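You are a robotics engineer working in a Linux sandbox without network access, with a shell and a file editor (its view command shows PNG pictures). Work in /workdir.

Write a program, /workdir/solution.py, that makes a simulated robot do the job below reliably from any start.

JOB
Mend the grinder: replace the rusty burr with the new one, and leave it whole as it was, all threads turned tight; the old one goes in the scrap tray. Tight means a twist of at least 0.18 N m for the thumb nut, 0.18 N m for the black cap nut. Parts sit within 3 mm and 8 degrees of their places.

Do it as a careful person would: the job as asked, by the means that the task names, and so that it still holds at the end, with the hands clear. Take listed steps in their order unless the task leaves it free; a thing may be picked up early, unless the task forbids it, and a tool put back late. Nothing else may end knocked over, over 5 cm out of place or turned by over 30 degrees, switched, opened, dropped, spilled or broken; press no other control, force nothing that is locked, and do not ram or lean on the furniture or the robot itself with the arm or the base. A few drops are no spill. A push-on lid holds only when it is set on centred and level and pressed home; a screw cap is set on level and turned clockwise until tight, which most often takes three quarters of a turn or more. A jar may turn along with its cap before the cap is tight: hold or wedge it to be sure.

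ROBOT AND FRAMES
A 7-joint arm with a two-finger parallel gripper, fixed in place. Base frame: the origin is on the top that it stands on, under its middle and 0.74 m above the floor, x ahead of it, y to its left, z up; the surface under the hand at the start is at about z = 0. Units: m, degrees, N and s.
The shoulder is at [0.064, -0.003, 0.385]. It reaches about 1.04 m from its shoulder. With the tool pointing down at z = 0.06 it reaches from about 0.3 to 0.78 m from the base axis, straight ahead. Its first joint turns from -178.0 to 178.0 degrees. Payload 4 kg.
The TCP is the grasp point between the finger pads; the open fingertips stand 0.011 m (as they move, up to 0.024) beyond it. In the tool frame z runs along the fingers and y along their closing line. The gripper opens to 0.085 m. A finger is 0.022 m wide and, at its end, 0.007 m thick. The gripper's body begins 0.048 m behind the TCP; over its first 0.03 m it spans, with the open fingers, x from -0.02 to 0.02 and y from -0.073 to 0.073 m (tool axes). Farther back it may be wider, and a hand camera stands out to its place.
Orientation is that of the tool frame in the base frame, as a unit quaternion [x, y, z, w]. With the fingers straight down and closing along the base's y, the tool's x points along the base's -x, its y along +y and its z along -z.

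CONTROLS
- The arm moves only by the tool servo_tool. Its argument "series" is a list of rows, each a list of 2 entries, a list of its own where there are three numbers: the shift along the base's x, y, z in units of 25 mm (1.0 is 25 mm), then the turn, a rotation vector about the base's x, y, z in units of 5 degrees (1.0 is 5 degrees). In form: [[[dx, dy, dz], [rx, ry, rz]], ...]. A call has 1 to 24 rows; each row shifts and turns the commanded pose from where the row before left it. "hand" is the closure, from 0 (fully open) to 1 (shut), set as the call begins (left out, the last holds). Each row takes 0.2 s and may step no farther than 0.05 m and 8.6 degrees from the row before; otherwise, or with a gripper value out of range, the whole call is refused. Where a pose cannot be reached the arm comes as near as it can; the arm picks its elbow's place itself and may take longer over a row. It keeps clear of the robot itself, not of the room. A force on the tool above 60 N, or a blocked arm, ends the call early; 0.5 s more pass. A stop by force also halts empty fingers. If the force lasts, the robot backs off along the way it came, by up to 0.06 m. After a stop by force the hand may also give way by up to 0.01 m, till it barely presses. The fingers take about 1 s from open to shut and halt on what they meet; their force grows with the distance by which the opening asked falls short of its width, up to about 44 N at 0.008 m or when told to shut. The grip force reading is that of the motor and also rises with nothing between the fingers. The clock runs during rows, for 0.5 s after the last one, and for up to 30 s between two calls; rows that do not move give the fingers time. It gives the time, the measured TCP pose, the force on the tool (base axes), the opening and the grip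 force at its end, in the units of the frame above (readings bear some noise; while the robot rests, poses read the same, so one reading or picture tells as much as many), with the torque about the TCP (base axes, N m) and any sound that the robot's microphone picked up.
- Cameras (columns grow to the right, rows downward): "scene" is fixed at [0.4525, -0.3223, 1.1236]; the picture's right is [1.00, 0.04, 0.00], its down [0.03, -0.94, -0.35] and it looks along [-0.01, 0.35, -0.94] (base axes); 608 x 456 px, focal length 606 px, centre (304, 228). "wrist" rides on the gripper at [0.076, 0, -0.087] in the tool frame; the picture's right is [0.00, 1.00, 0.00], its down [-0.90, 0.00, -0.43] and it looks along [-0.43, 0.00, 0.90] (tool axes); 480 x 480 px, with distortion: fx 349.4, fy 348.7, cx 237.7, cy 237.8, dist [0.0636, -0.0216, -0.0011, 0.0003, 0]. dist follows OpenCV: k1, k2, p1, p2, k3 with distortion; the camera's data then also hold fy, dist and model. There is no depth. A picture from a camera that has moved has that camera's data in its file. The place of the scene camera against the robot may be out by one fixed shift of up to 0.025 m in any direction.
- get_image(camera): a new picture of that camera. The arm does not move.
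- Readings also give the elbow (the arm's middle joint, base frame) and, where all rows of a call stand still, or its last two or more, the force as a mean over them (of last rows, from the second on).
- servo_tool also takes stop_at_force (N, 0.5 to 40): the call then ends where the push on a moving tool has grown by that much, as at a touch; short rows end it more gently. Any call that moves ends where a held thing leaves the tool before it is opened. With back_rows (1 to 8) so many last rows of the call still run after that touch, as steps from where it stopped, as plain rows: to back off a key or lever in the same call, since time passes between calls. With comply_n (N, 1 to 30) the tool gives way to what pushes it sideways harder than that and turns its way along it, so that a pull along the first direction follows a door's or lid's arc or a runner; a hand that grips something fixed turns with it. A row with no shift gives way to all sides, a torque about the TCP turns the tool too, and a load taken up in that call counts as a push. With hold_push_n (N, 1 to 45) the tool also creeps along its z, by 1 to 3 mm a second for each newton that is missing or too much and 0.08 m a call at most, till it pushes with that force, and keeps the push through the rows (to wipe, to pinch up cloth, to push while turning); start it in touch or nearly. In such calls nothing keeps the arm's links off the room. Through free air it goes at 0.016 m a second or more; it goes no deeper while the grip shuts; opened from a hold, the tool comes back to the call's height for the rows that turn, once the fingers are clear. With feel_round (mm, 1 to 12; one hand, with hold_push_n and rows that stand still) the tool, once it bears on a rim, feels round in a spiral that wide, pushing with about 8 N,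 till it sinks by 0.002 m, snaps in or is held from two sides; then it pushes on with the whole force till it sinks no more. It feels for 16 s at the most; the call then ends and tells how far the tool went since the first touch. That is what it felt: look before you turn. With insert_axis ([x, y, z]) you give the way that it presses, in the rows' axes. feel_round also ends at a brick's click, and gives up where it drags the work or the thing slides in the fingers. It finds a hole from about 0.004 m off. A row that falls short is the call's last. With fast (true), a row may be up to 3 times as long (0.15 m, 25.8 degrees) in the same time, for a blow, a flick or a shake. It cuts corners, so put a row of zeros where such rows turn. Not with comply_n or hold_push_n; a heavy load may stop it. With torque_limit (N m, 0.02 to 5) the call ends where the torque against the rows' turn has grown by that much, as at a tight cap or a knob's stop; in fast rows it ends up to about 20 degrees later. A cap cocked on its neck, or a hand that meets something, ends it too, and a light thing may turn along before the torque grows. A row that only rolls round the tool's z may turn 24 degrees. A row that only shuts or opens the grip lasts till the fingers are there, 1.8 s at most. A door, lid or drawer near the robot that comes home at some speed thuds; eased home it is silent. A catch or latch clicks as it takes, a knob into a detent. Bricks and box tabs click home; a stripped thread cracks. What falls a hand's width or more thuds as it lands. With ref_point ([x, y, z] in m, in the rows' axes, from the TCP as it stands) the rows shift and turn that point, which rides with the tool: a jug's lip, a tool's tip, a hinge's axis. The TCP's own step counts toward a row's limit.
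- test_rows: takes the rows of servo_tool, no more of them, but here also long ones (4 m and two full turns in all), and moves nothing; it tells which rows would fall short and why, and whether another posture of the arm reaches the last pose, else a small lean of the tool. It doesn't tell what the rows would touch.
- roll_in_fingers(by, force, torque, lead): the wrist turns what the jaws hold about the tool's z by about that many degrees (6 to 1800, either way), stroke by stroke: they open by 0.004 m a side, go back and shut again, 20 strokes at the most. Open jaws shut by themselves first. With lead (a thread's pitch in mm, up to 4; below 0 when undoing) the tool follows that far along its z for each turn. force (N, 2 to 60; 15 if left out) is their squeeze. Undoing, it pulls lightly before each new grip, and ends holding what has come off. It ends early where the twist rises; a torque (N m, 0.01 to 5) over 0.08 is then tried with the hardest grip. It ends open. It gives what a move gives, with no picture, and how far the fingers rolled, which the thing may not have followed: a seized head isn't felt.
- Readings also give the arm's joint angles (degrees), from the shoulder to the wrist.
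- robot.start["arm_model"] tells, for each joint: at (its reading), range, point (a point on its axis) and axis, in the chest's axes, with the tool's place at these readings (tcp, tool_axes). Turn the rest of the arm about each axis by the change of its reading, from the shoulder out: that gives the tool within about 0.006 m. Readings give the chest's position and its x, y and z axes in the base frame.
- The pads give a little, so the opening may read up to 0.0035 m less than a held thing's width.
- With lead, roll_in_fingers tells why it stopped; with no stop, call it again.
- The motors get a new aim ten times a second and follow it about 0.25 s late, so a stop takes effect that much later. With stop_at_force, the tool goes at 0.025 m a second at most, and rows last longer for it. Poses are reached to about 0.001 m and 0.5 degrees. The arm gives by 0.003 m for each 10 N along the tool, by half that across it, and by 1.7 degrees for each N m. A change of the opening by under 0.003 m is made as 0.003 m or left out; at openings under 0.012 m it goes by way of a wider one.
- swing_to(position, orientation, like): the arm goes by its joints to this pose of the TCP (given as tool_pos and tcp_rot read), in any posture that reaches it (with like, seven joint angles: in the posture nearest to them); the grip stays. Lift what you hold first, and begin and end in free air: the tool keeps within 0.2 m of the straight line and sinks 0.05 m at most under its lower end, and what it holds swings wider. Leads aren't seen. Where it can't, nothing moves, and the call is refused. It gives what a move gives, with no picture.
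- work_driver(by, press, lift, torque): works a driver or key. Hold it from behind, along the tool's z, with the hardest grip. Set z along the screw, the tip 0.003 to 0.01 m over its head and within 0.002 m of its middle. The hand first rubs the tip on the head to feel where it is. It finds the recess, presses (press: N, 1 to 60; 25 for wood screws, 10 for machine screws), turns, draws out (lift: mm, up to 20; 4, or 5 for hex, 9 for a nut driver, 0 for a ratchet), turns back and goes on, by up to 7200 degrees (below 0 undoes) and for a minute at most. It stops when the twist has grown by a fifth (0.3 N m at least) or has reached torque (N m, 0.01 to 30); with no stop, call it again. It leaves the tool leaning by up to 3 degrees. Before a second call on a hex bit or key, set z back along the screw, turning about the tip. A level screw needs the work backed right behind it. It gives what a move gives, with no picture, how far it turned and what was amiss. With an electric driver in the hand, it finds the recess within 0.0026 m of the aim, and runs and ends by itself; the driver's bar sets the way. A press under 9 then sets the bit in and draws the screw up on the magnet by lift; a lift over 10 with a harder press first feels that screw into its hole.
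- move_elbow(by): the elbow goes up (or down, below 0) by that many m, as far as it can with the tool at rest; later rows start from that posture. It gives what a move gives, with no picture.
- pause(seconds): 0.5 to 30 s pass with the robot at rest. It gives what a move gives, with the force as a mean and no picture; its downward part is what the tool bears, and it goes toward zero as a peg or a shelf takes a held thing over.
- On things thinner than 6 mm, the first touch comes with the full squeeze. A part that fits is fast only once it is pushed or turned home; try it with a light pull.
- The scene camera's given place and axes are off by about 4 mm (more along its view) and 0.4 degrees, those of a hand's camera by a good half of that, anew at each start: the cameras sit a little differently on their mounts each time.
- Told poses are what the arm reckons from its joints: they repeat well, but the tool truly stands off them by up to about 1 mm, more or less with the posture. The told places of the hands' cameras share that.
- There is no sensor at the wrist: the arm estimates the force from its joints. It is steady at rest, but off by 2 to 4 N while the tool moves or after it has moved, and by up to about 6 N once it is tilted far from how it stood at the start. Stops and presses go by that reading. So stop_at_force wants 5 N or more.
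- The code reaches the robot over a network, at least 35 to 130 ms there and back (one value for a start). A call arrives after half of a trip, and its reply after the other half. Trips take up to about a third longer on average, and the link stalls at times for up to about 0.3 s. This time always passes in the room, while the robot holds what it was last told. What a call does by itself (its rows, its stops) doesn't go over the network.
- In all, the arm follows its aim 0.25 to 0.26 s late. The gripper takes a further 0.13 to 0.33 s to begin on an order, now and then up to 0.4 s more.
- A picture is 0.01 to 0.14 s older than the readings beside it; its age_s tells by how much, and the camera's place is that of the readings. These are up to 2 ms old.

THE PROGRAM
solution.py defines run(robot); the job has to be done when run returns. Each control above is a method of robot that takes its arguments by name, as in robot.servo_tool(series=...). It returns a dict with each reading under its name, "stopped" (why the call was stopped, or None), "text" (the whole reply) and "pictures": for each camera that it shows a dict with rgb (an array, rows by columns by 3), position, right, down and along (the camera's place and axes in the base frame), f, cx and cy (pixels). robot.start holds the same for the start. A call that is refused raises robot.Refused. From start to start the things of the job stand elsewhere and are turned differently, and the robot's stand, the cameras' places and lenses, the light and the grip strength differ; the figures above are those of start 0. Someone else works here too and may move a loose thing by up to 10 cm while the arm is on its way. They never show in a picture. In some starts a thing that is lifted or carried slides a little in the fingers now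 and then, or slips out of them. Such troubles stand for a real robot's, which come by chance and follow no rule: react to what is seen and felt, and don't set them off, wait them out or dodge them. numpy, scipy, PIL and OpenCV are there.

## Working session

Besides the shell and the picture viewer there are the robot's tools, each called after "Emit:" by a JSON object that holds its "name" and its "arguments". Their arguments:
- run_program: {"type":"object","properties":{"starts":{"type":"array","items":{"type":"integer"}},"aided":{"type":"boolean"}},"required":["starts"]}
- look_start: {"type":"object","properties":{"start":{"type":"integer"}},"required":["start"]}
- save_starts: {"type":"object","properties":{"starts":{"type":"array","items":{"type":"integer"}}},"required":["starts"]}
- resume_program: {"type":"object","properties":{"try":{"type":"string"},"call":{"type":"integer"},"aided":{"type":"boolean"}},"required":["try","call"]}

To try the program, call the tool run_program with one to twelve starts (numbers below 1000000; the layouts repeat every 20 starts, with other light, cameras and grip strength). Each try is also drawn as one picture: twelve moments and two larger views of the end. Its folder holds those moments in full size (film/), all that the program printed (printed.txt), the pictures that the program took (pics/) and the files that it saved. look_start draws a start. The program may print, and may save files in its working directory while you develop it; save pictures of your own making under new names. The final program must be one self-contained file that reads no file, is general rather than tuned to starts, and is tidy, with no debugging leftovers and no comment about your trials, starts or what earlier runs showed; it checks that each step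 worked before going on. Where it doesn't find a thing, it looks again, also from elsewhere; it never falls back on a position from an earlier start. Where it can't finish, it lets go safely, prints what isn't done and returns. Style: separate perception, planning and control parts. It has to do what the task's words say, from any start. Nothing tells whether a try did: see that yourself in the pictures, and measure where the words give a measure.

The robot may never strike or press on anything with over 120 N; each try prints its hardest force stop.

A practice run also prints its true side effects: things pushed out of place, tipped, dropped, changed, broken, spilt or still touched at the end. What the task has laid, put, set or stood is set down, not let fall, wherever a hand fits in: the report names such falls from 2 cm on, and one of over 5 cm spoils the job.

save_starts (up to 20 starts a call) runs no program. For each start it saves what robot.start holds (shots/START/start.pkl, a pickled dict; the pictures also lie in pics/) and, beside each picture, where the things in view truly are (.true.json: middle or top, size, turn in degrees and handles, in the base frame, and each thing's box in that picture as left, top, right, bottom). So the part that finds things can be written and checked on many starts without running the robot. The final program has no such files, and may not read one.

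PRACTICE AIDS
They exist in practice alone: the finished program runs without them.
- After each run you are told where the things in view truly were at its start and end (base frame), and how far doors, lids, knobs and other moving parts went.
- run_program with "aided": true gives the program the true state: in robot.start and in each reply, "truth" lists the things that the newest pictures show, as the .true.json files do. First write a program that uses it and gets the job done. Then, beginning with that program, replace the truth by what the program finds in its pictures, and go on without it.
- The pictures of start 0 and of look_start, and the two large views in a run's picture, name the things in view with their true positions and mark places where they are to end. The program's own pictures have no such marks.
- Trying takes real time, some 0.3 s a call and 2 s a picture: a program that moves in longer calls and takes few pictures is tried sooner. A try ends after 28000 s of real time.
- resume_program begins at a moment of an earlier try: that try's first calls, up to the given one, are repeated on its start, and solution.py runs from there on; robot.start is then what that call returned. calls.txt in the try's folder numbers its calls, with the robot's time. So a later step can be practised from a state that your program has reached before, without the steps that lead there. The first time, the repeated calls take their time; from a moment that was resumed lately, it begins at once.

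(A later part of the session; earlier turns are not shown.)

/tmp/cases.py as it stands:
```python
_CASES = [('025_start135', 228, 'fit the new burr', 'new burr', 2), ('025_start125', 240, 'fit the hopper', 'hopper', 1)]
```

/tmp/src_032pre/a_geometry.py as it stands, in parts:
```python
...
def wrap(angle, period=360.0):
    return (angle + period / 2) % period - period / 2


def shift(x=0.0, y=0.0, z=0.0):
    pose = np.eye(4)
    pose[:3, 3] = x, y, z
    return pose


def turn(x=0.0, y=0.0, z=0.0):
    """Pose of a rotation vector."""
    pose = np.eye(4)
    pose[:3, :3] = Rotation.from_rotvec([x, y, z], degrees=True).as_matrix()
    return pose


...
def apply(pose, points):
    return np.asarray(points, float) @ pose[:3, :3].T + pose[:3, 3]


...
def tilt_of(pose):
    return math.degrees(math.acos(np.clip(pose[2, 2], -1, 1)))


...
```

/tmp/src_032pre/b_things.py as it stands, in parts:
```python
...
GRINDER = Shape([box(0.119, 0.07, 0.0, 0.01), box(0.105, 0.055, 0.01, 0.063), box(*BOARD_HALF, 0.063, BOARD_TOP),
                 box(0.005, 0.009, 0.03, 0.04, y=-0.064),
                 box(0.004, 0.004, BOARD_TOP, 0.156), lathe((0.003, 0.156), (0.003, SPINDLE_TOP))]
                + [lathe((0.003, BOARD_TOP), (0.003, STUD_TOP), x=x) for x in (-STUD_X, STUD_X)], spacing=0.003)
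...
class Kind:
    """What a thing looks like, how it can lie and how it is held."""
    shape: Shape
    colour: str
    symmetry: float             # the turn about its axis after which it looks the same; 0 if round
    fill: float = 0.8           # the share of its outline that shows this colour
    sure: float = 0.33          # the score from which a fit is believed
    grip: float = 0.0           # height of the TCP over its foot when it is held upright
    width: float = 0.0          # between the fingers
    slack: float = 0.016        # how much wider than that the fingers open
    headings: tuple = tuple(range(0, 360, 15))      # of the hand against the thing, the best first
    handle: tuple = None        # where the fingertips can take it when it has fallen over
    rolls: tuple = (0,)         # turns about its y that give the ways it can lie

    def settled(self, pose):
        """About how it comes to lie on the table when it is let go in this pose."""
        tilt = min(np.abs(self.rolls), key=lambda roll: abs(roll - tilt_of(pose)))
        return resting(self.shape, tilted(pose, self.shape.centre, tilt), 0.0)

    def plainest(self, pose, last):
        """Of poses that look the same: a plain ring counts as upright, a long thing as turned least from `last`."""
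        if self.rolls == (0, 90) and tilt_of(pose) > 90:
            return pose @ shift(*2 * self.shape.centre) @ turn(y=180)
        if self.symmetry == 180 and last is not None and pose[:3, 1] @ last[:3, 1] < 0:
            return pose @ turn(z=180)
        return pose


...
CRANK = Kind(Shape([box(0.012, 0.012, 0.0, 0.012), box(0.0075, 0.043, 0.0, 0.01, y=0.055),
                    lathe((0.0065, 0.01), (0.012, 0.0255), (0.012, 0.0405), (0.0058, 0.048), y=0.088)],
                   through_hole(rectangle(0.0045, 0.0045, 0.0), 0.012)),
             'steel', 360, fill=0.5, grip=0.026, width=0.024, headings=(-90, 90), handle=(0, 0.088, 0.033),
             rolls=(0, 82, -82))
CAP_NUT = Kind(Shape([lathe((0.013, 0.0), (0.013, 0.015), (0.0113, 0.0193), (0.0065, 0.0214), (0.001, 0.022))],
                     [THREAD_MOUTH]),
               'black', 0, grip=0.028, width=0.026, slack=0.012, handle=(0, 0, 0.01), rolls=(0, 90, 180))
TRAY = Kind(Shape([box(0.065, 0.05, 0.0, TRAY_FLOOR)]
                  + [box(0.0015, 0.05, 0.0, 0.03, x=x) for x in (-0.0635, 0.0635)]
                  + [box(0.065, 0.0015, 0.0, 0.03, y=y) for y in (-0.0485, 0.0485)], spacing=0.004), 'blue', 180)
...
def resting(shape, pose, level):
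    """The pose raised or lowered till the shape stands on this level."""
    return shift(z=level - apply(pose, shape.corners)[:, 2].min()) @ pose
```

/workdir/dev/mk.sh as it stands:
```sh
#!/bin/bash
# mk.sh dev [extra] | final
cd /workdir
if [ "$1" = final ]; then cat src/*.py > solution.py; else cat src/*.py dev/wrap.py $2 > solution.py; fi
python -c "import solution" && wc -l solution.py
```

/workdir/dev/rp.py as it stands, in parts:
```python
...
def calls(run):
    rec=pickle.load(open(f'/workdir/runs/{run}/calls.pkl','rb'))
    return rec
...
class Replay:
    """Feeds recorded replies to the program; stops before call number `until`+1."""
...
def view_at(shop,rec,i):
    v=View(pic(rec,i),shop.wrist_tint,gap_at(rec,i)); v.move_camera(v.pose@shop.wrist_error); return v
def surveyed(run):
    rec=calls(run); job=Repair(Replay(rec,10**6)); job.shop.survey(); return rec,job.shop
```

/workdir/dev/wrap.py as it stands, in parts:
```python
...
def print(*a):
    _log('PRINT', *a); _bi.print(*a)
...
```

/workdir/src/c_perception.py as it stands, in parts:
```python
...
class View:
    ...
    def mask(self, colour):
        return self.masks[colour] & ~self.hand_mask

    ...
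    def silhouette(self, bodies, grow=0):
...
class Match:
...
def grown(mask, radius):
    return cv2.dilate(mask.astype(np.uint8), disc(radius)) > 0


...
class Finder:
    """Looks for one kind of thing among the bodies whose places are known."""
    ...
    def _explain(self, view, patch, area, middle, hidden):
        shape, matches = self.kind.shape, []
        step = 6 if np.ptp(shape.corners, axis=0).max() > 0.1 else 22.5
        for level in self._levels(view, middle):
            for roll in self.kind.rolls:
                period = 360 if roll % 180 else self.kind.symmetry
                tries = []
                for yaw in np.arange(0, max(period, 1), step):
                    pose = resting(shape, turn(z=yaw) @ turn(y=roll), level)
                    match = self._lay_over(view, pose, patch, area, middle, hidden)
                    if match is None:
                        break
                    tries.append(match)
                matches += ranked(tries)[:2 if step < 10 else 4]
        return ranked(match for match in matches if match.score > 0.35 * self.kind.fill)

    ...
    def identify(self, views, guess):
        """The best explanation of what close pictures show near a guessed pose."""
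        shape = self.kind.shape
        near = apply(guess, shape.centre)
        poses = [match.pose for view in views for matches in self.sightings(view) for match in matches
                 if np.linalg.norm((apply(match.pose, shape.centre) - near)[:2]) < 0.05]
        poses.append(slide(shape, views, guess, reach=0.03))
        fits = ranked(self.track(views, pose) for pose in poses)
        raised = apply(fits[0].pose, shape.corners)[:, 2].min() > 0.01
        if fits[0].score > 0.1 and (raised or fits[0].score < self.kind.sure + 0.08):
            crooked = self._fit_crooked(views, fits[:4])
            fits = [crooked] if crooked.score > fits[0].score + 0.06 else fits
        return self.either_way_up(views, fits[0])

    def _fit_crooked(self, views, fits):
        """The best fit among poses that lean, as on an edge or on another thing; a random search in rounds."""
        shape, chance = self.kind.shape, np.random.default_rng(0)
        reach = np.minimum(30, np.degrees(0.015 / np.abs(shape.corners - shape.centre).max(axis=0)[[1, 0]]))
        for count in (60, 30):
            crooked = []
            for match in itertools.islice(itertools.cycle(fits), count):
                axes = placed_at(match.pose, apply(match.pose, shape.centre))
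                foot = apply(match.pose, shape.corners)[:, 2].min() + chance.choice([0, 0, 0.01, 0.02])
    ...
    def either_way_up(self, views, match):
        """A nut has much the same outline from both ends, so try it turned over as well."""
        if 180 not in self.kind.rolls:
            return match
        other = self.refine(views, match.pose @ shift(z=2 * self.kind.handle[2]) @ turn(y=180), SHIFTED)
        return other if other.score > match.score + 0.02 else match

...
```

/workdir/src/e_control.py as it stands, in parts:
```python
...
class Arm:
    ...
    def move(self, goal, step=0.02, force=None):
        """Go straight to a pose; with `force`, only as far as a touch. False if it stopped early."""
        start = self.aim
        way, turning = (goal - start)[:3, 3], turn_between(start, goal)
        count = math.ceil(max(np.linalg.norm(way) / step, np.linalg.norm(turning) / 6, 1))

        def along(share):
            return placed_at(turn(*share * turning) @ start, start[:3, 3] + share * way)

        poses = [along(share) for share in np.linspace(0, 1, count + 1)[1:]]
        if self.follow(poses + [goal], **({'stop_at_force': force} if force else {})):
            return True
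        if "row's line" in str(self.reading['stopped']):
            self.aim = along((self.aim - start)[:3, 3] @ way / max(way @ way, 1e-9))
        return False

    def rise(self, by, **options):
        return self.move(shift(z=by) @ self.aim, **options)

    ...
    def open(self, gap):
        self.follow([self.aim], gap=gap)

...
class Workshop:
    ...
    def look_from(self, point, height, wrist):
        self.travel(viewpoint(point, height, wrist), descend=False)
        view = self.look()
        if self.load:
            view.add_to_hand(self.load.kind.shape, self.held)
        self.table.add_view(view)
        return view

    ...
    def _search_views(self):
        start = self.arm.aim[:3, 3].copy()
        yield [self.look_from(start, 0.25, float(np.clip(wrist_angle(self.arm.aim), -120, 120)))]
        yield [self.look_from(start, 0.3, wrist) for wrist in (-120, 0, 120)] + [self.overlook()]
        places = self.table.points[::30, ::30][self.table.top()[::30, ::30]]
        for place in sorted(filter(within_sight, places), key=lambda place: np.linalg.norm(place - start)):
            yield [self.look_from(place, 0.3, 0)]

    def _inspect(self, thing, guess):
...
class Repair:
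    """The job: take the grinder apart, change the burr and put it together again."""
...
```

```bash
cd /workdir; cat dev/lib.py | head -30; cat > dev/t30.py <<'E'
exec(open('/workdir/dev/rp.py').read())
import re
# ring statistics of all accepted identifications, in exact replays
rows=[]
orig=Finder.identify
def ident(self,views,guess):
    m=orig(self,views,guess)
    if m.score>=self.kind.sure:
        g=[];sp=[]
        for v in views:
            o=v.silhouette([(self.kind.shape,m.pose)]); ring=grown(o,14)&~grown(o,6)&~v.hand_mask
            ground=v.mask('table')|v.silhouette(self.scenery,grow=3)
            g.append(ground[ring].mean() if ring.any() else np.nan); sp.append(self._patches(v)[ring].mean() if ring.any() else np.nan)
        i=job.shop.robot.i; T=rec[i][2].get('truth') or []
        c=apply(m.pose,self.kind.shape.centre)
        d=min([np.linalg.norm(np.array(t.get('centre',t.get('top')))[:2]-c[:2]) for t in T] or [-1])
        print(run,i,self.kind.colour,round(m.score,2),np.round(c*1e3),'tilt',round(tilt_of(m.pose)),'d',round(d*1e3),'ground',np.round(g,2),'spill',np.round(sp,2),flush=True)
    return m
Finder.identify=ident
for run in sys.argv[1:]:
    rec=calls(run); job=Repair(Replay(rec,10**6))
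    try: job.run()
    except Done: pass
E
dev/mk.sh final; (python dev/t30.py 032_start46 032_start40 032_start48 > /tmp/a.txt 2>&1 &  python dev/t30.py 032_start55 032_start41 032_start50 > /tmp/b.txt 2>&1; wait); grep -v Trouble /tmp/a.txt /tmp/b.txt -h
```

```text
import glob,pickle,time,sys,json
for _f in sorted(glob.glob(__import__('os').environ.get('SRC','/workdir/src')+'/*.py')): exec(compile(open(_f).read(),_f,'exec'))
np.set_printoptions(precision=2,suppress=True,linewidth=170)
def load(f): return pickle.load(open(f'/workdir/runs/{f}/rec.pkl','rb'))
RUNS=['009_start9','011_start29','011_start36','011_start22','011_start27','011_start31','011_start33','011_start35']+[f'008_start{s}' for s in (0,1,3,5,8,13,14)]
def gpose(rec):
    for r in rec:
        for t in r[2]:
            if t['name']=='grinder hopper': return shift(*t['centre'][:2])@turn(z=t['yaw'])
def draw(im,view,shape,pose,sc,org,col=(0,255,0)):
    pts,sp=shape.visible_edges(apply(inverse(pose),view.pose[:3,3]))
    for q in view.project(apply(pose,pts)):
        u=((q+0.5-org)*sc-0.5)
        if np.all(np.abs(u)<1e4): cv2.circle(im,(int(round(u[0])),int(round(u[1]))),1,col,-1)
def crop(rgb,centre,half,sc):
    org=np.round(np.array(centre)-half).astype(int)
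    M=np.array([[sc,0,(0.5-org[0])*sc-0.5],[0,sc,(0.5-org[1])*sc-0.5]],float)
    return cv2.warpAffine(np.ascontiguousarray(rgb[:,:,::-1]),M,(int(round(2*half*sc)),)*2,flags=cv2.INTER_CUBIC),org
def sheet(ims,cols,out):
    h=max(i.shape[0] for i in ims); w=max(i.shape[1] for i in ims); rows=(len(ims)+cols-1)//cols
    M=np.zeros((rows*h,cols*w,3),np.uint8)
    for k,i in enumerate(ims): M[k//cols*h:k//cols*h+i.shape[0],k%cols*w:k%cols*w+i.shape[1]]=i
    cv2.imwrite(out,M)
def label(im,t,y=14): cv2.putText(im,t,(3,y),0,0.42,(0,0,0),3); cv2.putText(im,t,(3,y),0,0.42,(0,255,255),1); return im
def painted(rgb,v):
    im=np.zeros_like(rgb)+40
    for c,col in dict(table=(150,150,150),steel=(255,255,255),rust=(0,90,160),red=(0,0,255),yellow=(0,255,255),blue=(255,0,0),black=(0,160,0)).items(): im[v.mask(c)]=col
    return im
1729 solution.py
032_start46 19 blue 0.59 [758.  39.  15.] tilt 0 d 1 ground [0.9  0.76] spill [0. 0.]
032_start46 23 steel 0.43 [ 576. -114.   18.] tilt 0 d 1 ground [1. 1.] spill [0.11 0.11]
DIVERGED at 73 servo_tool get_image
032_start40 19 blue 0.58 [799. 160.  15.] tilt 0 d 1 ground [1.   0.99] spill [0. 0.]
032_start40 23 steel 0.44 [731.  14.  18.] tilt 0 d 2 ground [0.99 1.  ] spill [0.19 0.15]
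032_start40 98 black 0.62 [537.   7.   7.] tilt 0 d 1 ground [1. 1.] spill [0. 0.]
DIVERGED at 165 servo_tool get_image
032_start48 20 blue 0.48 [311.  98.  15.] tilt 0 d 1 ground [0.93 1.  ] spill [0. 0.]
032_start48 24 steel 0.44 [441.  40.  18.] tilt 0 d 1 ground [1.   0.99] spill [0.   0.08]
DIVERGED at 415 servo_tool get_image
032_start55 19 blue 0.42 [ 240. -147.   15.] tilt 0 d 3 ground [1. 1.] spill [0. 0.]
032_start55 23 steel 0.39 [ 309. -273.   18.] tilt 0 d 1 ground [1. 1.] spill [0.01 0.14]
032_start55 79 steel 0.48 [ 113. -443.   24.] tilt 0 d 1 ground [1. 1.] spill [0.03 0.06]
DIVERGED at 202 servo_tool get_image
032_start41 19 blue 0.59 [233. 404.  15.] tilt 0 d 1 ground [0.93 1.  ] spill [0. 0.]
032_start41 23 steel 0.44 [395. 424.  18.] tilt 0 d 1 ground [1. 1.] spill [0.   0.09]
DIVERGED at 59 servo_tool get_image
032_start50 19 blue 0.62 [800. 160.  15.] tilt 0 d 1 ground [0.97 0.88] spill [0. 0.]
032_start50 23 steel 0.45 [618.   1.  18.] tilt 0 d 1 ground [1.   0.99] spill [0.12 0.12]
DIVERGED at 54 servo_tool get_image
```

```bash
cd /workdir; cat dev/rl.py; cat > dev/t30.py <<'E'
exec(open('/workdir/dev/rp.py').read())
import os,builtins
_p=builtins.print
os.makedirs('/tmp/rl30',exist_ok=True); os.chdir('/tmp/rl30')
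orig=Finder.identify
def ident(self,views,guess):
    m=orig(self,views,guess)
    if m.score>=self.kind.sure:
        g=[];sp=[]
        for v in views:
            o=v.silhouette([(self.kind.shape,m.pose)]); ring=grown(o,14)&~grown(o,6)&~v.hand_mask
            ground=v.mask('table')|v.silhouette(self.scenery,grow=3)
            g.append(ground[ring].mean() if ring.any() else np.nan); sp.append(self._patches(v)[ring].mean() if ring.any() else np.nan)
        i=R.i; T=rec[i][2].get('truth') or []
        c=apply(m.pose,self.kind.shape.centre)
        d=min([np.linalg.norm(np.array(t.get('centre',t.get('top')))[:2]-c[:2]) for t in T] or [-1])
        _p(name,i,self.kind.colour,round(m.score,2),np.round(c*1e3),'tilt',round(tilt_of(m.pose)),'d',round(d*1e3),'ground',np.round(g,2),'spill',np.round(sp,2),flush=True)
    return m
Finder.identify=ident
exec(open('/workdir/dev/wrap.py').read()); exec(open('/workdir/dev/drop.py').read())
name=sys.argv[1]; rec=calls(name); R=Replay(rec,10**6)
try: run(R)
except Done: pass
E
(for r in 032_start46 032_start40 032_start48; do python dev/t30.py $r; done > /tmp/a.txt 2>&1 &  for r in 032_start55 032_start41 032_start50; do python dev/t30.py $r; done > /tmp/b.txt 2>&1; wait); grep -v Trouble /tmp/a.txt /tmp/b.txt -h
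```

```text
# replay a run through the present code, with the log: rl.py run [until]
import sys,os,io,contextlib
exec(open('/workdir/dev/rp.py').read()); exec(open('/workdir/dev/wrap.py').read())
os.makedirs('/tmp/rl',exist_ok=True); os.chdir('/tmp/rl')
try: run(Replay(calls(sys.argv[1]),int(sys.argv[2]) if len(sys.argv)>2 else 10**6))
except Done: pass
032_start46 19 blue 0.59 [758.  39.  15.] tilt 0 d 1 ground [0.9  0.76] spill [0. 0.]
032_start46 23 steel 0.43 [ 576. -114.   18.] tilt 0 d 1 ground [1. 1.] spill [0.11 0.11]
032_start46 97 steel 0.41 [ 489. -107.   42.] tilt 35 d 20 ground [0.91 0.95] spill [0.18 0.05]
032_start46 121 black 0.63 [611. -68.   7.] tilt 0 d 1 ground [1.   0.99] spill [0. 0.]
032_start46 241 rust 0.47 [550.  61.  88.] tilt 0 d 1 ground [1. 1.] spill [0.06 0.04]
032_start46 376 yellow 0.46 [410. 111.  13.] tilt 45 d 1 ground [0.91 0.99] spill [0. 0.]
032_start46 401 yellow 0.66 [586. 187.  11.] tilt 0 d 1 ground [0.92 0.99] spill [0. 0.]
032_start46 470 black 0.68 [ 640. -104.    7.] tilt 0 d 1 ground [0.99 0.88] spill [0. 0.]
032_start46 510 steel 0.42 [ 488. -108.   41.] tilt 37 d 21 ground [0.9  0.98] spill [0.18 0.02]
032_start46 528 steel 0.44 [ 487. -107.   41.] tilt 36 d 21 ground [0.99 0.92] spill [0.02 0.16]
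032_start46 532 steel 0.37 [449. 227.  11.] tilt 75 d 145 ground [0.55 0.54] spill [0.45 0.49]
032_start46 545 steel 0.45 [ 486. -107.   40.] tilt 36 d 21 ground [0.9  0.97] spill [0.18 0.04]
032_start46 564 steel 0.45 [451. 257.  23.] tilt 32 d 129 ground [0.38 0.42] spill [0.63 0.59]
032_start46 575 steel 0.4 [ 488. -108.   42.] tilt 37 d 21 ground [0.9  0.97] spill [0.18 0.03]
032_start46 600 steel 0.4 [450. 257.  23.] tilt 32 d 129 ground [0.41 0.38] spill [0.6  0.63]
032_start46 616 steel 0.35 [501. -81.  11.] tilt 101 d 10 ground [0.84 0.9 ] spill [0.21 0.12]
032_start46 633 steel 0.44 [ 486. -107.   41.] tilt 37 d 21 ground [0.96 0.91] spill [0.04 0.17]
032_start46 655 steel 0.47 [ 487. -107.   42.] tilt 36 d 21 ground [0.91 0.99] spill [0.16 0.02]
032_start46 665 steel 0.45 [ 487. -107.   40.] tilt 35 d 21 ground [0.9  0.91] spill [0.14 0.11]
032_start46 698 steel 0.46 [ 487. -106.   41.] tilt 36 d 20 ground [0.91 0.93] spill [0.15 0.1 ]
Stopped: the crank was not found. Not done: fit the crank; fit the cap nut; check the grinder and draw the hand clear.
032_start40 19 blue 0.58 [799. 160.  15.] tilt 0 d 1 ground [1.   0.99] spill [0. 0.]
032_start40 23 steel 0.44 [731.  14.  18.] tilt 0 d 2 ground [0.99 1.  ] spill [0.19 0.15]
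032_start40 98 black 0.62 [537.   7.   7.] tilt 0 d 1 ground [1. 1.] spill [0. 0.]
032_start40 175 yellow 0.76 [560. 162.  81.] tilt 0 d 1 ground [0.86 1.  ] spill [0. 0.]
032_start40 271 red 0.59 [540. 419.  30.] tilt 0 d 0 ground [1. 1.] spill [0. 0.]
032_start40 356 yellow 0.66 [521. 266.  11.] tilt 0 d 1 ground [0.97 0.97] spill [0. 0.]
032_start40 422 black 0.62 [563.   1.   7.] tilt 0 d 1 ground [1. 1.] spill [0. 0.]
Done: the burr is changed, the threads are tight and the old burr is in the tray.
032_start48 20 blue 0.48 [311.  98.  15.] tilt 0 d 1 ground [0.93 1.  ] spill [0. 0.]
032_start48 24 steel 0.44 [441.  40.  18.] tilt 0 d 1 ground [1.   0.99] spill [0.   0.08]
032_start48 424 black 0.63 [641. -50.  11.] tilt 0 d 1 ground [1.   0.99] spill [0. 0.]
032_start48 441 black 0.62 [704. -75.  11.] tilt 0 d 0 ground [1. 1.] spill [0. 0.]
Done: the burr is changed, the threads are tight and the old burr is in the tray.
032_start55 19 blue 0.42 [ 240. -147.   15.] tilt 0 d 3 ground [1. 1.] spill [0. 0.]
032_start55 23 steel 0.39 [ 309. -273.   18.] tilt 0 d 1 ground [1. 1.] spill [0.01 0.14]
032_start55 79 steel 0.48 [ 113. -443.   24.] tilt 0 d 1 ground [1. 1.] spill [0.03 0.06]
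032_start55 213 rust 0.43 [ 240. -499.   88.] tilt 0 d 1 ground [1. 1.] spill [0.09 0.03]
032_start55 278 red 0.41 [ 392. -401.   36.] tilt 75 d 0 ground [0.91 0.9 ] spill [0. 0.]
032_start55 291 red 0.56 [ 343. -399.   30.] tilt 0 d 1 ground [1.   0.99] spill [0. 0.]
032_start55 320 red 0.56 [ 387. -321.   30.] tilt 0 d 0 ground [1. 1.] spill [0. 0.]
032_start55 362 yellow 0.58 [ 242. -322.   11.] tilt 0 d 1 ground [1. 1.] spill [0. 0.]
032_start55 430 yellow 0.61 [  89. -481.   11.] tilt 0 d 0 ground [0.97 1.  ] spill [0. 0.]
032_start55 446 yellow 0.63 [  89. -481.   11.] tilt 0 d 0 ground [1.   0.96] spill [0. 0.]
032_start55 503 black 0.52 [ 413. -462.    7.] tilt 0 d 0 ground [0.82 0.8 ] spill [0.1  0.17]
032_start55 543 steel 0.47 [  81. -343.   15.] tilt 82 d 1 ground [0.99 1.  ] spill [0.13 0.08]
032_start55 568 steel 0.45 [ 106. -374.   24.] tilt 0 d 0 ground [1. 1.] spill [0.03 0.05]
032_start55 597 black 0.6 [ 414. -494.   11.] tilt 0 d 1 ground [1. 1.] spill [0. 0.]
Done: the burr is changed, the threads are tight and the old burr is in the tray.
032_start41 19 blue 0.59 [233. 404.  15.] tilt 0 d 1 ground [0.93 1.  ] spill [0. 0.]
032_start41 23 steel 0.44 [395. 424.  18.] tilt 0 d 1 ground [1. 1.] spill [0.   0.09]
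032_start41 85 steel 0.46 [453.  64.  15.] tilt 82 d 0 ground [0.99 0.98] spill [0.09 0.19]
032_start41 198 red 0.68 [500. 290. 100.] tilt 0 d 0 ground [1. 1.] spill [0. 0.]
032_start41 352 yellow 0.64 [348. 295.  11.] tilt 0 d 0 ground [0.86 0.88] spill [0. 0.]
032_start41 438 steel 0.5 [438.  71.  15.] tilt 82 d 0 ground [1.   0.97] spill [0.05 0.17]
032_start41 462 steel 0.6 [421.  67.  24.] tilt 0 d 1 ground [1. 1.] spill [0.07 0.01]
032_start41 507 black 0.68 [557. 532.  11.] tilt 180 d 1 ground [1. 1.] spill [0. 0.]
032_start41 531 black 0.58 [394. 475.  13.] tilt 90 d 1 ground [1.   0.99] spill [0. 0.]
032_start41 555 black 0.64 [408. 454.  11.] tilt 0 d 1 ground [1. 1.] spill [0. 0.]
Done: the burr is changed, the threads are tight and the old burr is in the tray.
032_start50 19 blue 0.62 [800. 160.  15.] tilt 0 d 1 ground [0.97 0.88] spill [0. 0.]
032_start50 23 steel 0.45 [618.   1.  18.] tilt 0 d 1 ground [1.   0.99] spill [0.12 0.12]
032_start50 63 black 0.64 [577.  -9.  14.] tilt 107 d 1 ground [0.83 0.89] spill [0.11 0.05]
032_start50 104 black 0.46 [482. 316.  17.] tilt 90 d 0 ground [1.   0.96] spill [0. 0.]
032_start50 180 yellow 0.51 [675. 188.  13.] tilt 90 d 1 ground [0.92 0.87] spill [0. 0.]
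032_start50 248 steel 0.31 [500.   8.   8.] tilt 9 d 42 ground [0.98 1.  ] spill [0.07 0.01]
032_start50 266 steel 0.47 [590.  69.  18.] tilt 0 d 1 ground [0.97 0.96] spill [0.15 0.22]
032_start50 300 red 0.65 [641. 431.  30.] tilt 0 d 1 ground [1. 1.] spill [0. 0.]
032_start50 349 yellow 0.53 [620. 183.  13.] tilt 90 d 1 ground [0.91 0.95] spill [0. 0.]
032_start50 374 yellow 0.63 [657. 111.  11.] tilt 0 d 1 ground [0.88 0.95] spill [0. 0.]
032_start50 439 yellow 0.73 [384. 171.  87.] tilt 0 d 1 ground [1. 1.] spill [0. 0.]
032_start50 508 black 0.68 [584. 330.   7.] tilt 0 d 1 ground [0.99 0.99] spill [0. 0.]
032_start50 566 black 0.64 [564.  23.  11.] tilt 0 d 1 ground [0.99 0.99] spill [0. 0.]
Done: the burr is changed, the threads are tight and the old burr is in the tray.
```

```bash
cd /workdir; python - <<'E'
p='src/c_perception.py'; s=open(p).read()
s=s.replace("""            fits = [crooked] if crooked.score > fits[0].score + 0.06 else fits
        return self.either_way_up(views, fits[0])
""","""            fits = [crooked] if crooked.score > fits[0].score + 0.06 else fits
        match = self.either_way_up(views, fits[0])
        return match if self._could_be_real(views, match.pose) else Match(match.pose, 0.0)

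    def _could_be_real(self, views, pose):
        \"\"\"A real thing is not sunk in the table, and its colour ends with it, unlike a drawing on grey paper.\"\"\"
        outlines = [view.silhouette([(self.kind.shape, pose)]) for view in views]
        rings = [grown(outline, 14) & ~grown(outline, 6) for outline in outlines]
        ends = any((self._patches(view) & ring).sum() < 0.35 * ring.sum() for view, ring in zip(views, rings))
        return ends and apply(pose, self.kind.shape.corners)[:, 2].min() > -0.006
""")
open(p,'w').write(s)
p='src/b_things.py'; s=open(p).read()
s=s.replace("rolls=(0, 82, -82))","rolls=(0, 82, -82, 140, -140))")
open(p,'w').write(s)
E
cat > dev/t31.py <<'E'
exec(open('/workdir/dev/rp.py').read())
rec,shop=surveyed('032_start46')
cap=(CAP_NUT.shape,shift(0.519,-0.109,0))
for i in (82,97,510,528,545,575,616,633,532,564):
    ids=[j for j in range(i-6,i+1) if rec[j][0]=='get_image'][-2:]
    f=Finder(CRANK,shop.grinder,[(GRINDER,shop.grinder),(TRAY.shape,shop.tray.pose),cap])
    vs=[view_at(shop,rec,j) for j in ids]; t=time.time()
    r=f.identify(vs,resting(CRANK.shape,shift(*vs[0].tool[:2,3])@turn(z=-108)@shift(y=-0.044),0))
    print(i,round(r.score,2),round(tilt_of(r.pose)),apply(r.pose,CRANK.shape.centre)*1e3,round(time.time()-t,1))
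E
python dev/t31.py
```

```text
82 0.44 36 [ 486.91 -107.06   40.68] 8.2
97 0.44 36 [ 487.21 -106.85   41.2 ] 9.5
510 0.54 144 [500.31 -89.72  10.64] 7.7
528 0.52 143 [500.77 -89.6   10.36] 8.2
545 0.54 143 [500.72 -89.61  10.22] 8.8
575 0.54 143 [500.71 -89.52  10.49] 8.0
616 0.52 144 [500.24 -89.57   9.9 ] 8.0
633 0.54 143 [500.8  -89.59  10.5 ] 7.9
532 0.0 0 [420.09 252.22  24.  ] 5.6
564 0.0 0 [421.74 251.79  24.  ] 7.6
```

```bash
cd /workdir; python - <<'E'
p='src/e_control.py'; s=open(p).read()
s=s.replace("""            yield [self.look_from(place, 0.3, 0)]
""","""            self.arm.rise(max(0.0, 0.3 - self.arm.height))
            yield [self.look_from(place, 0.3, 0)]
""")
open(p,'w').write(s)
E
echo "_CASES = [('032_start46', 491, 'fit the crank', 'crank', 3)]" > /tmp/cases.py; cat dev/resume.py /tmp/cases.py > /tmp/extra.py; dev/mk.sh dev /tmp/extra.py; sed -n 488,494p runs/032_start46/calls.txt | cut -c1-120
```

```text
1888 solution.py
488 1090.5 s get_image
489 1096.1 s servo_tool
490 1097.2 s servo_tool
491 1099.0 s servo_tool
492 1099.1 s get_image
493 1099.3 s test_rows
494 1102.9 s servo_tool
```

Emit:
{"name": "resume_program", "arguments": {"try": "032_start46", "call": 491, "aided": true}}

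```text
start 46: the program ran to its end; ended at 1744 s after 225 calls; force stops 0; side effects: none; picture: runs/033_start46/film.png
truly, at the start (base frame, m): new burr middle [0.576, -0.114, 0.018], turned 126.0 degrees; grinder hopper middle [0.55, 0.06, 0.1], turned 0.0 degrees; black collar middle [0.55, 0.06, 0.137], turned 0.0 degrees; grinder crank middle [0.55, 0.104, 0.168], turned 90.0 degrees; thumb nut middle [0.465, 0.06, 0.087], turned 0.0 degrees; thumb nut middle [0.635, 0.06, 0.087], turned 0.0 degrees; black cap nut middle [0.55, 0.06, 0.167], turned 0.0 degrees; rusty burr middle [0.55, 0.06, 0.088], turned 0.0 degrees; bmill scrap top [0.758, 0.039, 0.004], turned 170.0 degrees
truly, at the end (base frame, m): new burr middle [0.551, 0.06, 0.088], turned 180.0 degrees; grinder hopper middle [0.55, 0.059, 0.1], turned 0.0 degrees; black collar middle [0.55, 0.059, 0.137], turned -164.0 degrees; grinder crank middle [0.607, -0.086, 0.009], turned 36.0 degrees; thumb nut middle [0.465, 0.06, 0.087], turned 136.0 degrees; thumb nut middle [0.635, 0.06, 0.087], turned 176.0 degrees; black cap nut middle [0.515, -0.107, 0.011], turned 4.0 degrees; rusty burr middle [0.758, 0.039, 0.022], turned -11.0 degrees; bmill scrap top [0.758, 0.039, 0.004], turned 170.0 degrees; leaflet middle [0.341, 0.325, 0.133], turned 5.0 degrees
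Trouble while trying to fit the crank: the fingers did not close on it.
Trouble while trying to fit the crank: it has slid in the fingers.
Trouble while trying to fit the crank: the fingers did not close on it.
Trouble while trying to fit the crank: the fingers did not close on it.
Stopped: the crank was not found. Not done: fit the crank; fit the cap nut; check the grinder and draw the hand clear.
```

```bash
cd /workdir; grep -v "\. pic\|candidates" runs/033_start46/log.txt | sed 's/  */ /g; s/\.0\([],]\)/\1/g; s/stop_at_force/saf/; s/ F\[[^]]*\] Tz[^ ]*//' | cut -c1-160 | head -130
```

```text
 0 0.0 RECOVER
 1 1106.1 . servo 1 d[0,0,0] r[0,0,0] {'hand': 0.41} -> p[550.5,59.8,207.2] h2 g50.0 J-16,14,51,-16 
 2 1108.7 . pause 0 d[0,0,0] r[0,0,0] {'seconds': 2} -> p[550.5,59.8,207.2] h2 g50.0 J-16,14,51,-16 
 2 1108.7 FIT crank
 2 1108.7 FIND crank
 3 1109.9 . servo 3 d[0,0,34.1] r[0,0,0] -> p[550.7,59.9,241.2] h2 g50.0 J-17,12,56,-15 
 4 1111.3 . servo 4 d[0,0,8.6] r[0,0,-0] -> p[550.3,60.1,249.7] h2 g50.0 J-17,12,57,-15 
 5 1111.3 _INSPECT crank
 6 1115.7 . servo 11 d[-53.8,-150.5,-92.9] r[0,0,-69] -> p[496.6,-91.4,156.8] h-66 g50.0 J2,-2,37,-52 
 8 1119.7 . servo 16 d[-0.2,0.8,-0.2] r[-0,-0,110] -> p[497.4,-89.7,156.7] h43 g50.0 J-28,28,41,30 
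 9 1119.7 ~ identify grinder crank 0.52 at [500,-89,10] yaw -108 tilt 143.6 ERR [0.4,1.6,-1.2] dyaw 0.3 truetilt 142 (9.4s)
 9 1119.7 PICK crank
 11 1133.0 . servo 13 d[43.3,-13.5,-61.4] r[-0,0,-83] {'hand': 0.25} -> p[540.2,-103.6,95.4] h-39 g64.0 J-4,5,35,-31 
 12 1134.0 . servo 2 d[0,0,-4.1] r[0,0,0] {'saf': 10} -> p[540.2,-103.5,91.3] h-39 g64.0 J-4,5,34,-31 
 13 1134.0 ~ track grinder crank 0.54 at [500,-89,11] yaw -108 tilt 143.6 ERR [0.4,1.7,0.4] dyaw 0.3 truetilt 142 (0.0s)
 15 1135.3 . servo 2 d[0.4,0.4,-10.5] r[-0,-0,-0] -> p[540.6,-102.5,80.6] h-39 g64.0 J-4,5,32,-32 
 16 1137.6 . servo 4 d[0,0,-40] r[0,0,0] {'saf': 8} -> p[540.6,-102.4,41] h-39 g64.0 J-3,5,28,-32 
 17 1137.6 ~ track grinder crank 0.42 at [501,-90,11] yaw -108 tilt 143.6 ERR [0.9,1.2,0.4] dyaw 0.3 truetilt 142 (0.0s)
 18 1140.2 . servo 1 d[0,0,0] r[0,0,0] {'hand': 1.0} -> p[541.9,-103.3,44.6] h-39 g23.7 J-3,6,28,-32 
 19 1142.1 . servo 1 d[0,0,0] r[0,0,0] {'hand': 0.25} -> p[541.7,-103.4,44.6] h-39 g63.6 J-2,6,28,-32 
 20 1144.5 . servo 4 d[0.2,-0.4,40.1] r[0,0,-0] {'saf': 15} -> p[540.6,-102.4,81.3] h-39 g63.6 J-3,5,33,-31 
 20 1144.5 PRINT Trouble while trying to fit the crank: the fingers did not close on it.
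 20 1144.5 RECOVER
 21 1145.3 . servo 1 d[0,0,0] r[0,0,0] {'hand': 0.25} -> p[540.5,-102.4,81] h-39 g63.6 J-3,5,33,-31 
 22 1147.9 . pause 0 d[0,0,0] r[0,0,0] {'seconds': 2} -> p[540.6,-102.4,81.1] h-39 g63.6 J-3,5,33,-31 
 22 1147.9 FIT crank
 22 1147.9 FIND crank
 23 1150.2 . servo 8 d[0,0,169.1] r[0,0,0] -> p[540.9,-103.3,250.7] h-39 g63.6 J-4,3,56,-30 
 24 1150.2 _INSPECT crank
 25 1155.9 . servo 6 d[-63.7,25,-75.5] r[0,-0,-26] -> p[477,-78,174.7] h-66 g63.6 J3,-3,37,-52 
 27 1159.8 . servo 16 d[-0,-0.2,0.3] r[-0,-0,110] -> p[477.1,-78.4,174.7] h45 g63.6 J-29,27,41,30 
 28 1159.8 ~ identify grinder crank 0.42 at [491,-87,42] yaw -111 tilt 16.0 ERR [-9.2,2,32.5] dyaw -2.1 truetilt 159 (8.9s)
 28 1159.8 PICK crank
 30 1173.0 . servo 13 d[-40.8,6.7,-97.5] r[8,-13,-65] {'hand': 0.53} -> p[436.3,-71.3,76.8] h-20 g39.6 J-3,4,-14,-10 
 31 1173.0 ~ track grinder crank 0.40 at [490,-86,39] yaw -109 tilt 16.0 ERR [-10.1,3.3,29.8] dyaw 0.1 truetilt 159 (0.0s)
 33 1174.5 . servo 2 d[1.7,-1.6,-8.8] r[-0,-0,2] -> p[438,-72.5,68.2] h-18 g39.6 J-3,5,-15,-10 
 34 1176.9 . servo 3 d[11,-0.1,-38.4] r[0,0,0] {'saf': 8} -> p[448.9,-73,29.6] h-18 g39.6 J-3,5,-20,-9 
 35 1176.9 ~ track grinder crank 0.42 at [490,-86,39] yaw -109 tilt 16.1 ERR [-10.1,3.4,29.8] dyaw 0.2 truetilt 159 (0.0s)
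 36 1178.4 . servo 1 d[0,0,0] r[0,0,0] {'hand': 1.0} -> p[449,-72.9,29.9] h-18 g24.4 J-3,5,-20,-9 
 36 1178.4 = held [-0.3,0,26.2] crook 0.1 regrasps 0 next 0
 36 1178.4 LINE_UP crank
 38 1180.9 . servo 3 d[0,0,39.9] r[0,0,0] {'saf': 20} -> p[449.4,-72.6,70.1] h-18 g24.4 J-4,5,-13,-10 
 39 1185.1 . servo 18 d[101.2,133.1,166.8] r[-11,8,108] -> p[550.5,59.9,236.3] h89 g24.4 J-45,34,61,55 
 39 1185.1 CHECK_HOLD
 40 1185.1 ~ follow grinder crank 0.51 at [550,105,234] yaw -1 tilt 3.6 ERR [-1.8,-1,31.8] dyaw -0.8 truetilt 172 (1.0s)
 40 1185.1 ~ either_way_up grinder crank 0.51 at [550,105,234] yaw -1 tilt 3.6 ERR [-1.8,-1,31.8] dyaw -0.8 truetilt 172 (0.0s)
 40 1185.1 = held [-0.3,-0.2,24.4] crook 3.9 slid 3.1
 40 1185.1 PRINT Trouble while trying to fit the crank: it has slid in the fingers.
 40 1185.1 RECOVER
 40 1185.1 PARK
 42 1185.1 SET_DOWN
 43 1189.6 . servo 12 d[16.7,-174.6,-166.7] r[-0,0,-53] -> p[567,-114.7,69.7] h36 g24.4 J-24,32,40,24 
 43 1189.6 CHECK_HOLD
 44 1189.6 ~ follow grinder crank 0.40 at [602,-86,67] yaw -53 tilt 4.0 ERR [-2.7,2.2,31.2] dyaw -0.3 truetilt 172 (0.9s)
 44 1189.6 ~ either_way_up grinder crank 0.40 at [602,-86,67] yaw -53 tilt 4.0 ERR [-2.7,2.2,31.2] dyaw -0.3 truetilt 172 (0.0s)
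 44 1189.6 = held [-0.3,-0.2,23.8] crook 3.9 slid 0.6
 45 1191.6 . servo 2 d[0.4,-0.9,0] r[4,-1,-1] -> p[567.1,-115.3,69.2] h36 g24.4 J-27,30,40,27 
 46 1193.9 . servo 3 d[0,0,-37.5] r[0,0,0] {'saf': 8} -> p[567.8,-116.9,34.8] h36 g23.9 J-25,32,36,26 
 47 1196.1 . servo 23 d[0,0,-22] r[0,0,0] {'saf': 6} -> p[567.4,-116.3,31.3] h36 g23.9 J-25,32,36,26 STOP stopped in row 8: the force on the tool changed by as 
 47 1196.1 LET_GO
 48 1197.3 . servo 1 d[0,0,0] r[0,0,0] {'hand': 0.53} -> p[567.7,-115.3,30.5] h36 g40.0 J-25,32,36,26 
 49 1199.2 . servo 7 d[-0.5,-3.4,49.9] r[0,0,0] -> p[566.3,-118.6,80.6] h36 g40.0 J-28,29,42,28 
 50 1199.2 ~ track grinder crank 0.38 at [601,-89,24] yaw -53 tilt 0.0 ERR [-6.5,-3,15] dyaw 0.6 truetilt 159 (0.0s)
 50 1199.2 FIT crank
 50 1199.2 FIND crank
 51 1201.7 . servo 8 d[0,0,169.6] r[-4,0,0] -> p[566,-118.9,250.8] h36 g40.0 J-33,24,62,30 
 52 1201.7 _INSPECT crank
 53 1204.2 . servo 5 d[51.1,22.2,-74.9] r[-0,0,10] -> p[617.8,-96.5,174.7] h46 g40.0 J-31,29,59,35 
 55 1208.2 . servo 16 d[-0.5,-0.1,0.2] r[0,-0,-110] -> p[617.6,-96.6,176.3] h-65 g40.0 J-3,3,54,-57 
 56 1208.2 ~ identify grinder crank 0.48 at [597,-92,43] yaw -54 tilt 20.4 ERR [-10.2,-6.5,33.7] dyaw -0.4 truetilt 159 (8.7s)
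 56 1208.2 PICK crank
 58 1218.6 . servo 4 d[9.5,25.6,-42.2] r[-0,0,5] {'hand': 0.53} -> p[627,-71.4,132.8] h-60 g40.0 J-5,6,50,-57 
 59 1218.6 ~ track grinder crank 0.51 at [597,-92,42] yaw -54 tilt 20.4 ERR [-10.4,-6.3,33.2] dyaw -0.4 truetilt 159 (0.0s)
 61 1220.4 . servo 4 d[0.2,0.6,-8.9] r[0,-0,15] -> p[627.3,-70.6,124.1] h-45 g40.0 J-9,9,50,-44 
 62 1222.8 . servo 4 d[0,0,-40] r[0,0,0] {'saf': 8} -> p[627.4,-70.9,84.2] h-45 g40.0 J-8,9,45,-44 
 63 1222.8 ~ track grinder crank 0.48 at [596,-92,42] yaw -54 tilt 20.5 ERR [-10.9,-6,33.2] dyaw 0.1 truetilt 159 (0.0s)
 64 1224.5 . servo 1 d[0,0,0] r[0,0,0] {'hand': 1.0} -> p[627.4,-70.9,84.3] h-45 g0.0 J-8,9,45,-44 
 65 1226.1 . servo 1 d[0,0,0] r[0,0,0] {'hand': 0.53} -> p[627.4,-70.9,84.3] h-45 g40.0 J-8,9,45,-44 
 66 1228.7 . servo 3 d[-0,-0.1,39.8] r[-0,-0,0] {'saf': 15} -> p[626.9,-70.4,124.4] h-45 g40.0 J-8,9,49,-44 
 66 1228.7 PRINT Trouble while trying to fit the crank: the fingers did not close on it.
 66 1228.7 RECOVER
 67 1229.8 . servo 1 d[0,0,0] r[0,0,0] {'hand': 0.47} -> p[626.9,-70.5,124.3] h-45 g44.8 J-8,9,49,-44 
 68 1232.4 . pause 0 d[0,0,0] r[0,0,0] {'seconds': 2} -> p[626.9,-70.5,124.2] h-45 g44.8 J-8,9,49,-44 
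 68 1232.4 FIT crank
 68 1232.4 FIND crank
 69 1234.6 . servo 7 d[0,0,126] r[0,0,0] -> p[627.1,-70.5,250.4] h-45 g44.8 J-10,8,65,-43 
 70 1234.6 _INSPECT crank
 71 1242.4 . servo 13 d[-127.6,144,62.4] r[0,0,-0] -> p[499.9,73.4,313.2] h-45 g44.8 J-12,6,62,-60 
 73 1246.4 . servo 16 d[-0.9,0.3,-0.3] r[0,0,110] -> p[498.4,73.3,312.8] h64 g44.8 J-38,19,65,37 
 74 1246.4 ~ identify grinder crank 0.01 at [531,71,171] yaw 92 tilt 82.0 ERR [-75.6,157.4,162.2] dyaw 145.8 truetilt 159 (4.6s)
 74 1246.4 _INSPECT crank
 75 1254.7 . servo 14 d[118,-168.5,-137.3] r[0,-0,-19] -> p[616.5,-95.7,175.3] h46 g44.8 J-27,25,57,38 
 77 1258.7 . servo 16 d[-0.3,0.4,0.2] r[-0,0,-110] -> p[616.4,-94.9,176.2] h-65 g44.8 J1,-1,55,-54 
 78 1258.7 ~ identify grinder crank 0.47 at [596,-92,42] yaw -54 tilt 20.8 ERR [-10.6,-6.4,33.2] dyaw -0.4 truetilt 159 (8.9s)
 78 1258.7 PICK crank
 80 1270.6 . servo 9 d[10.3,24.3,-41.6] r[-0,-0,50] {'hand': 0.53} -> p[626.9,-71.4,134.5] h-15 g40.0 J-12,12,51,-16 
 81 1270.6 ~ track grinder crank 0.50 at [596,-92,43] yaw -54 tilt 20.8 ERR [-10.9,-6.1,33.5] dyaw -0.4 truetilt 159 (0.0s)
 83 1272.0 . servo 2 d[-0.2,0.8,-10] r[-0,-0,0] -> p[626.4,-70.1,124.5] h-15 g40.0 J-12,12,50,-16 
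 84 1274.4 . servo 3 d[0,0,-40] r[0,0,0] {'saf': 8} -> p[626.4,-70.1,84.5] h-15 g40.0 J-11,13,45,-17 
 85 1274.4 ~ track grinder crank 0.31 at [596,-92,43] yaw -54 tilt 20.8 ERR [-10.8,-6,33.5] dyaw -0.2 truetilt 159 (0.0s)
 86 1276.2 . servo 1 d[0,0,0] r[0,0,0] {'hand': 1.0} -> p[626.5,-70.1,84.6] h-15 g0.0 J-11,13,45,-17 
 87 1277.8 . servo 1 d[0,0,0] r[0,0,0] {'hand': 0.53} -> p[626.5,-70.1,84.6] h-15 g40.0 J-11,13,45,-17 
 88 1280.2 . servo 3 d[0.2,-0.5,40] r[-0,-0,-0] {'saf': 15} -> p[627.2,-71,125] h-15 g40.0 J-11,12,50,-16 
 88 1280.2 PRINT Trouble while trying to fit the crank: the fingers did not close on it.
 88 1280.2 RECOVER
 89 1281.1 . servo 1 d[0,0,0] r[0,0,0] {'hand': 0.47} -> p[627.1,-71,124.8] h-15 g44.8 J-11,12,50,-16 
 90 1283.7 . pause 0 d[0,0,0] r[0,0,0] {'seconds': 2} -> p[627.1,-71.1,124.9] h-15 g44.8 J-11,12,50,-16 
 90 1283.7 FIT crank
 90 1283.7 FIND crank
 91 1285.7 . servo 7 d[0,0,125.5] r[0,0,0] -> p[627.1,-70.3,250.3] h-15 g44.8 J-12,9,65,-14 
 92 1285.7 _INSPECT crank
 93 1293.1 . servo 21 d[-136,315,-74.9] r[0,0,-10] -> p[490.9,244,176] h-25 g44.8 J-10,9,46,-62 
 95 1297.1 . servo 16 d[0,0.7,-0.6] r[0,0,110] -> p[491.3,244,176] h85 g44.8 J-38,35,52,27 
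 96 1297.1 ~ identify grinder crank 0.00 at [468,256,33] yaw -86 tilt 7.8 ERR [-138.9,341.9,24.1] dyaw -32.3 truetilt 159 (6.9s)
 96 1297.1 _INSPECT crank
 97 1309.0 . servo 20 d[111.4,-315.4,-0.4] r[0,-0,-37] -> p[603.1,-71.4,176.2] h48 g44.8 J-31,28,56,34 
 99 1312.9 . servo 16 d[0,0.1,-0.3] r[0,0,-110] -> p[602.5,-70.8,176.3] h-63 g44.8 J-3,3,52,-57 
 100 1312.9 ~ identify grinder crank 0.50 at [596,-92,42] yaw -54 tilt 20.4 ERR [-10.6,-6.4,33.1] dyaw -0.3 truetilt 159 (8.8s)
 101 1324.7 . servo 11 d[24.2,0.4,123.9] r[-0,-0,-65] -> p[626.9,-70.6,300] h-127 g44.8 J15,-10,72,-113 
 103 1329.0 . servo 18 d[-0.3,0.1,-0] r[-0,0,120] -> p[627.1,-71.1,299.7] h-7 g44.8 J-14,10,73,-6 
 105 1333.4 . servo 18 d[-0.6,0.8,0.3] r[0,0,120] -> p[626.9,-69.5,300] h113 g44.8 J-42,30,77,100 
 107 1333.4 _INSPECT crank
 108 1350.2 . servo 11 d[-22.5,-24.4,-124.7] r[-0,-0,-68] -> p[604.7,-93.2,175] h45 g44.8 J-23,21,55,40 
 110 1354.1 . servo 16 d[0.1,-0.3,0.4] r[-0,0,-110] -> p[604.6,-93.4,174.5] h-65 g44.8 J6,-5,53,-51 
 111 1354.1 ~ identify grinder crank 0.48 at [596,-92,42] yaw -54 tilt 20.5 ERR [-10.7,-6.4,32.6] dyaw -0.4 truetilt 159 (9.5s)
 111 1354.1 _INSPECT crank
 112 1369.2 . servo 24 d[-168.6,334.1,1] r[0,-0,42] -> p[436.3,240.2,174.9] h-23 g44.8 J-4,4,40,-59 
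 114 1373.2 . servo 16 d[-0.3,0.3,12.9] r[-0,0,110] -> p[436.2,240.3,188] h88 g44.8 J-35,30,47,28 
 115 1373.2 ~ identify grinder crank 0.00 at [451,257,22] yaw 95 tilt 31.4 ERR [-156.1,343,13.4] dyaw 148.6 truetilt 159 (7.6s)
 116 1382.9 . servo 7 d[0,0,112.1] r[0,0,0] -> p[436.4,240.6,300.7] h88 g44.8 J-43,23,64,34 
```

```bash
cd /workdir; grep -n "rolls" src/*.py; python - <<'E'
p='src/b_things.py'; s=open(p).read()
s=s.replace("rolls=(0, 82, -82, 140, -140))","rolls=(0, 82, -82), flips=(-159,))")
s=s.replace("""    rolls: tuple = (0,)         # turns about its y that give the ways it can lie
""","""    rolls: tuple = (0,)         # turns about its y that give the ways it can lie
    flips: tuple = ()           # the same about its x

    def ways_to_lie(self):
        return [turn(y=roll) for roll in self.rolls] + [turn(x=flip) for flip in self.flips]
""")
open(p,'w').write(s)
p='src/c_perception.py'; s=open(p).read()
s=s.replace("""            for roll in self.kind.rolls:
                period = 360 if roll % 180 else self.kind.symmetry
""","""            for lying in self.kind.ways_to_lie():
                period = 360 if 1 < tilt_of(lying) < 179 else self.kind.symmetry
""").replace("turn(z=yaw) @ turn(y=roll), level)","turn(z=yaw) @ lying, level)")
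open(p,'w').write(s)
E
cat >> dev/t31.py <<'E'
for f in (159,-159):
    P=resting(CRANK.shape,turn(x=f),0); print(f,[apply(P,s.corners)[:,2].min()*1e3 for s in CRANK.shape.solids])
rec=calls('033_start46')
for i in (9,28,56,78,100,111):
    ids=[j for j in range(i-6,i+1) if rec[j][0]=='get_image'][-2:]
    f=Finder(CRANK,shop.grinder,[(GRINDER,shop.grinder),(TRAY.shape,shop.tray.pose),cap])
    vs=[view_at(shop,rec,j) for j in ids]; t=time.time()
    r=f.identify(vs,resting(CRANK.shape,shift(*vs[0].tool[:2,3])@turn(z=-108 if i<50 else -54)@shift(y=-0.044),0))
    print(i,round(r.score,2),round(tilt_of(r.pose)),apply(r.pose,CRANK.shape.centre)*1e3,round(time.time()-t,1))
E
python dev/t31.py
```

```text
src/b_things.py:89:    rolls: tuple = (0,)         # turns about its y that give the ways it can lie
src/b_things.py:93:        tilt = min(np.abs(self.rolls), key=lambda roll: abs(roll - tilt_of(pose)))
src/b_things.py:98:        if self.rolls == (0, 90) and tilt_of(pose) > 90:
src/b_things.py:113:                rolls=(0, 106, 180))
src/b_things.py:119:              'red', 180, fill=0.6, grip=0.07, width=0.026, slack=0.008, headings=(-90, 90), rolls=(0, 75))
src/b_things.py:122:                 'yellow', 0, grip=0.034, width=0.026, slack=0.012, handle=(0, 0, 0.015), rolls=(0, 90, 180))
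src/b_things.py:124:              'black', 0, grip=0.0265, width=0.034, handle=(0, 0, 0.007), rolls=(0, 90))
src/b_things.py:129:             rolls=(0, 82, -82, 140, -140))
src/b_things.py:132:               'black', 0, grip=0.028, width=0.026, slack=0.012, handle=(0, 0, 0.01), rolls=(0, 90, 180))
src/c_perception.py:335:            for roll in self.kind.rolls:
src/c_perception.py:406:        if 180 not in self.kind.rolls:
82 0.45 36 [ 487.13 -107.18   40.76] 6.7
97 0.44 36 [ 487.21 -106.85   41.2 ] 8.1
510 0.44 37 [ 486.6  -107.16   40.7 ] 7.0
528 0.46 37 [ 486.52 -106.92   40.42] 7.2
545 0.45 36 [ 486.27 -106.81   40.58] 7.3
575 0.44 36 [ 486.27 -106.61   40.91] 6.9
616 0.45 37 [ 486.77 -107.19   40.46] 6.6
633 0.44 36 [ 486.25 -106.82   40.55] 6.4
532 0.0 0 [420.09 252.22  24.  ] 4.7
564 0.0 0 [421.74 251.79  24.  ] 6.4
159 [np.float64(0.0), np.float64(10.467991642081612), np.float64(0.1493654932680187)]
-159 [np.float64(62.92339362670482), np.float64(33.970910818803404), np.float64(0.0)]
9 0.44 36 [ 486.37 -106.69   40.26] 7.7
28 0.45 21 [488.21 -82.94  42.11] 6.0
56 0.47 21 [596.77 -92.76  42.67] 6.6
78 0.47 21 [596.49 -92.42  42.17] 6.9
100 0.5 21 [596.16 -92.09  42.37] 7.4
111 0.48 20 [596.44 -92.55  41.43] 7.0
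```

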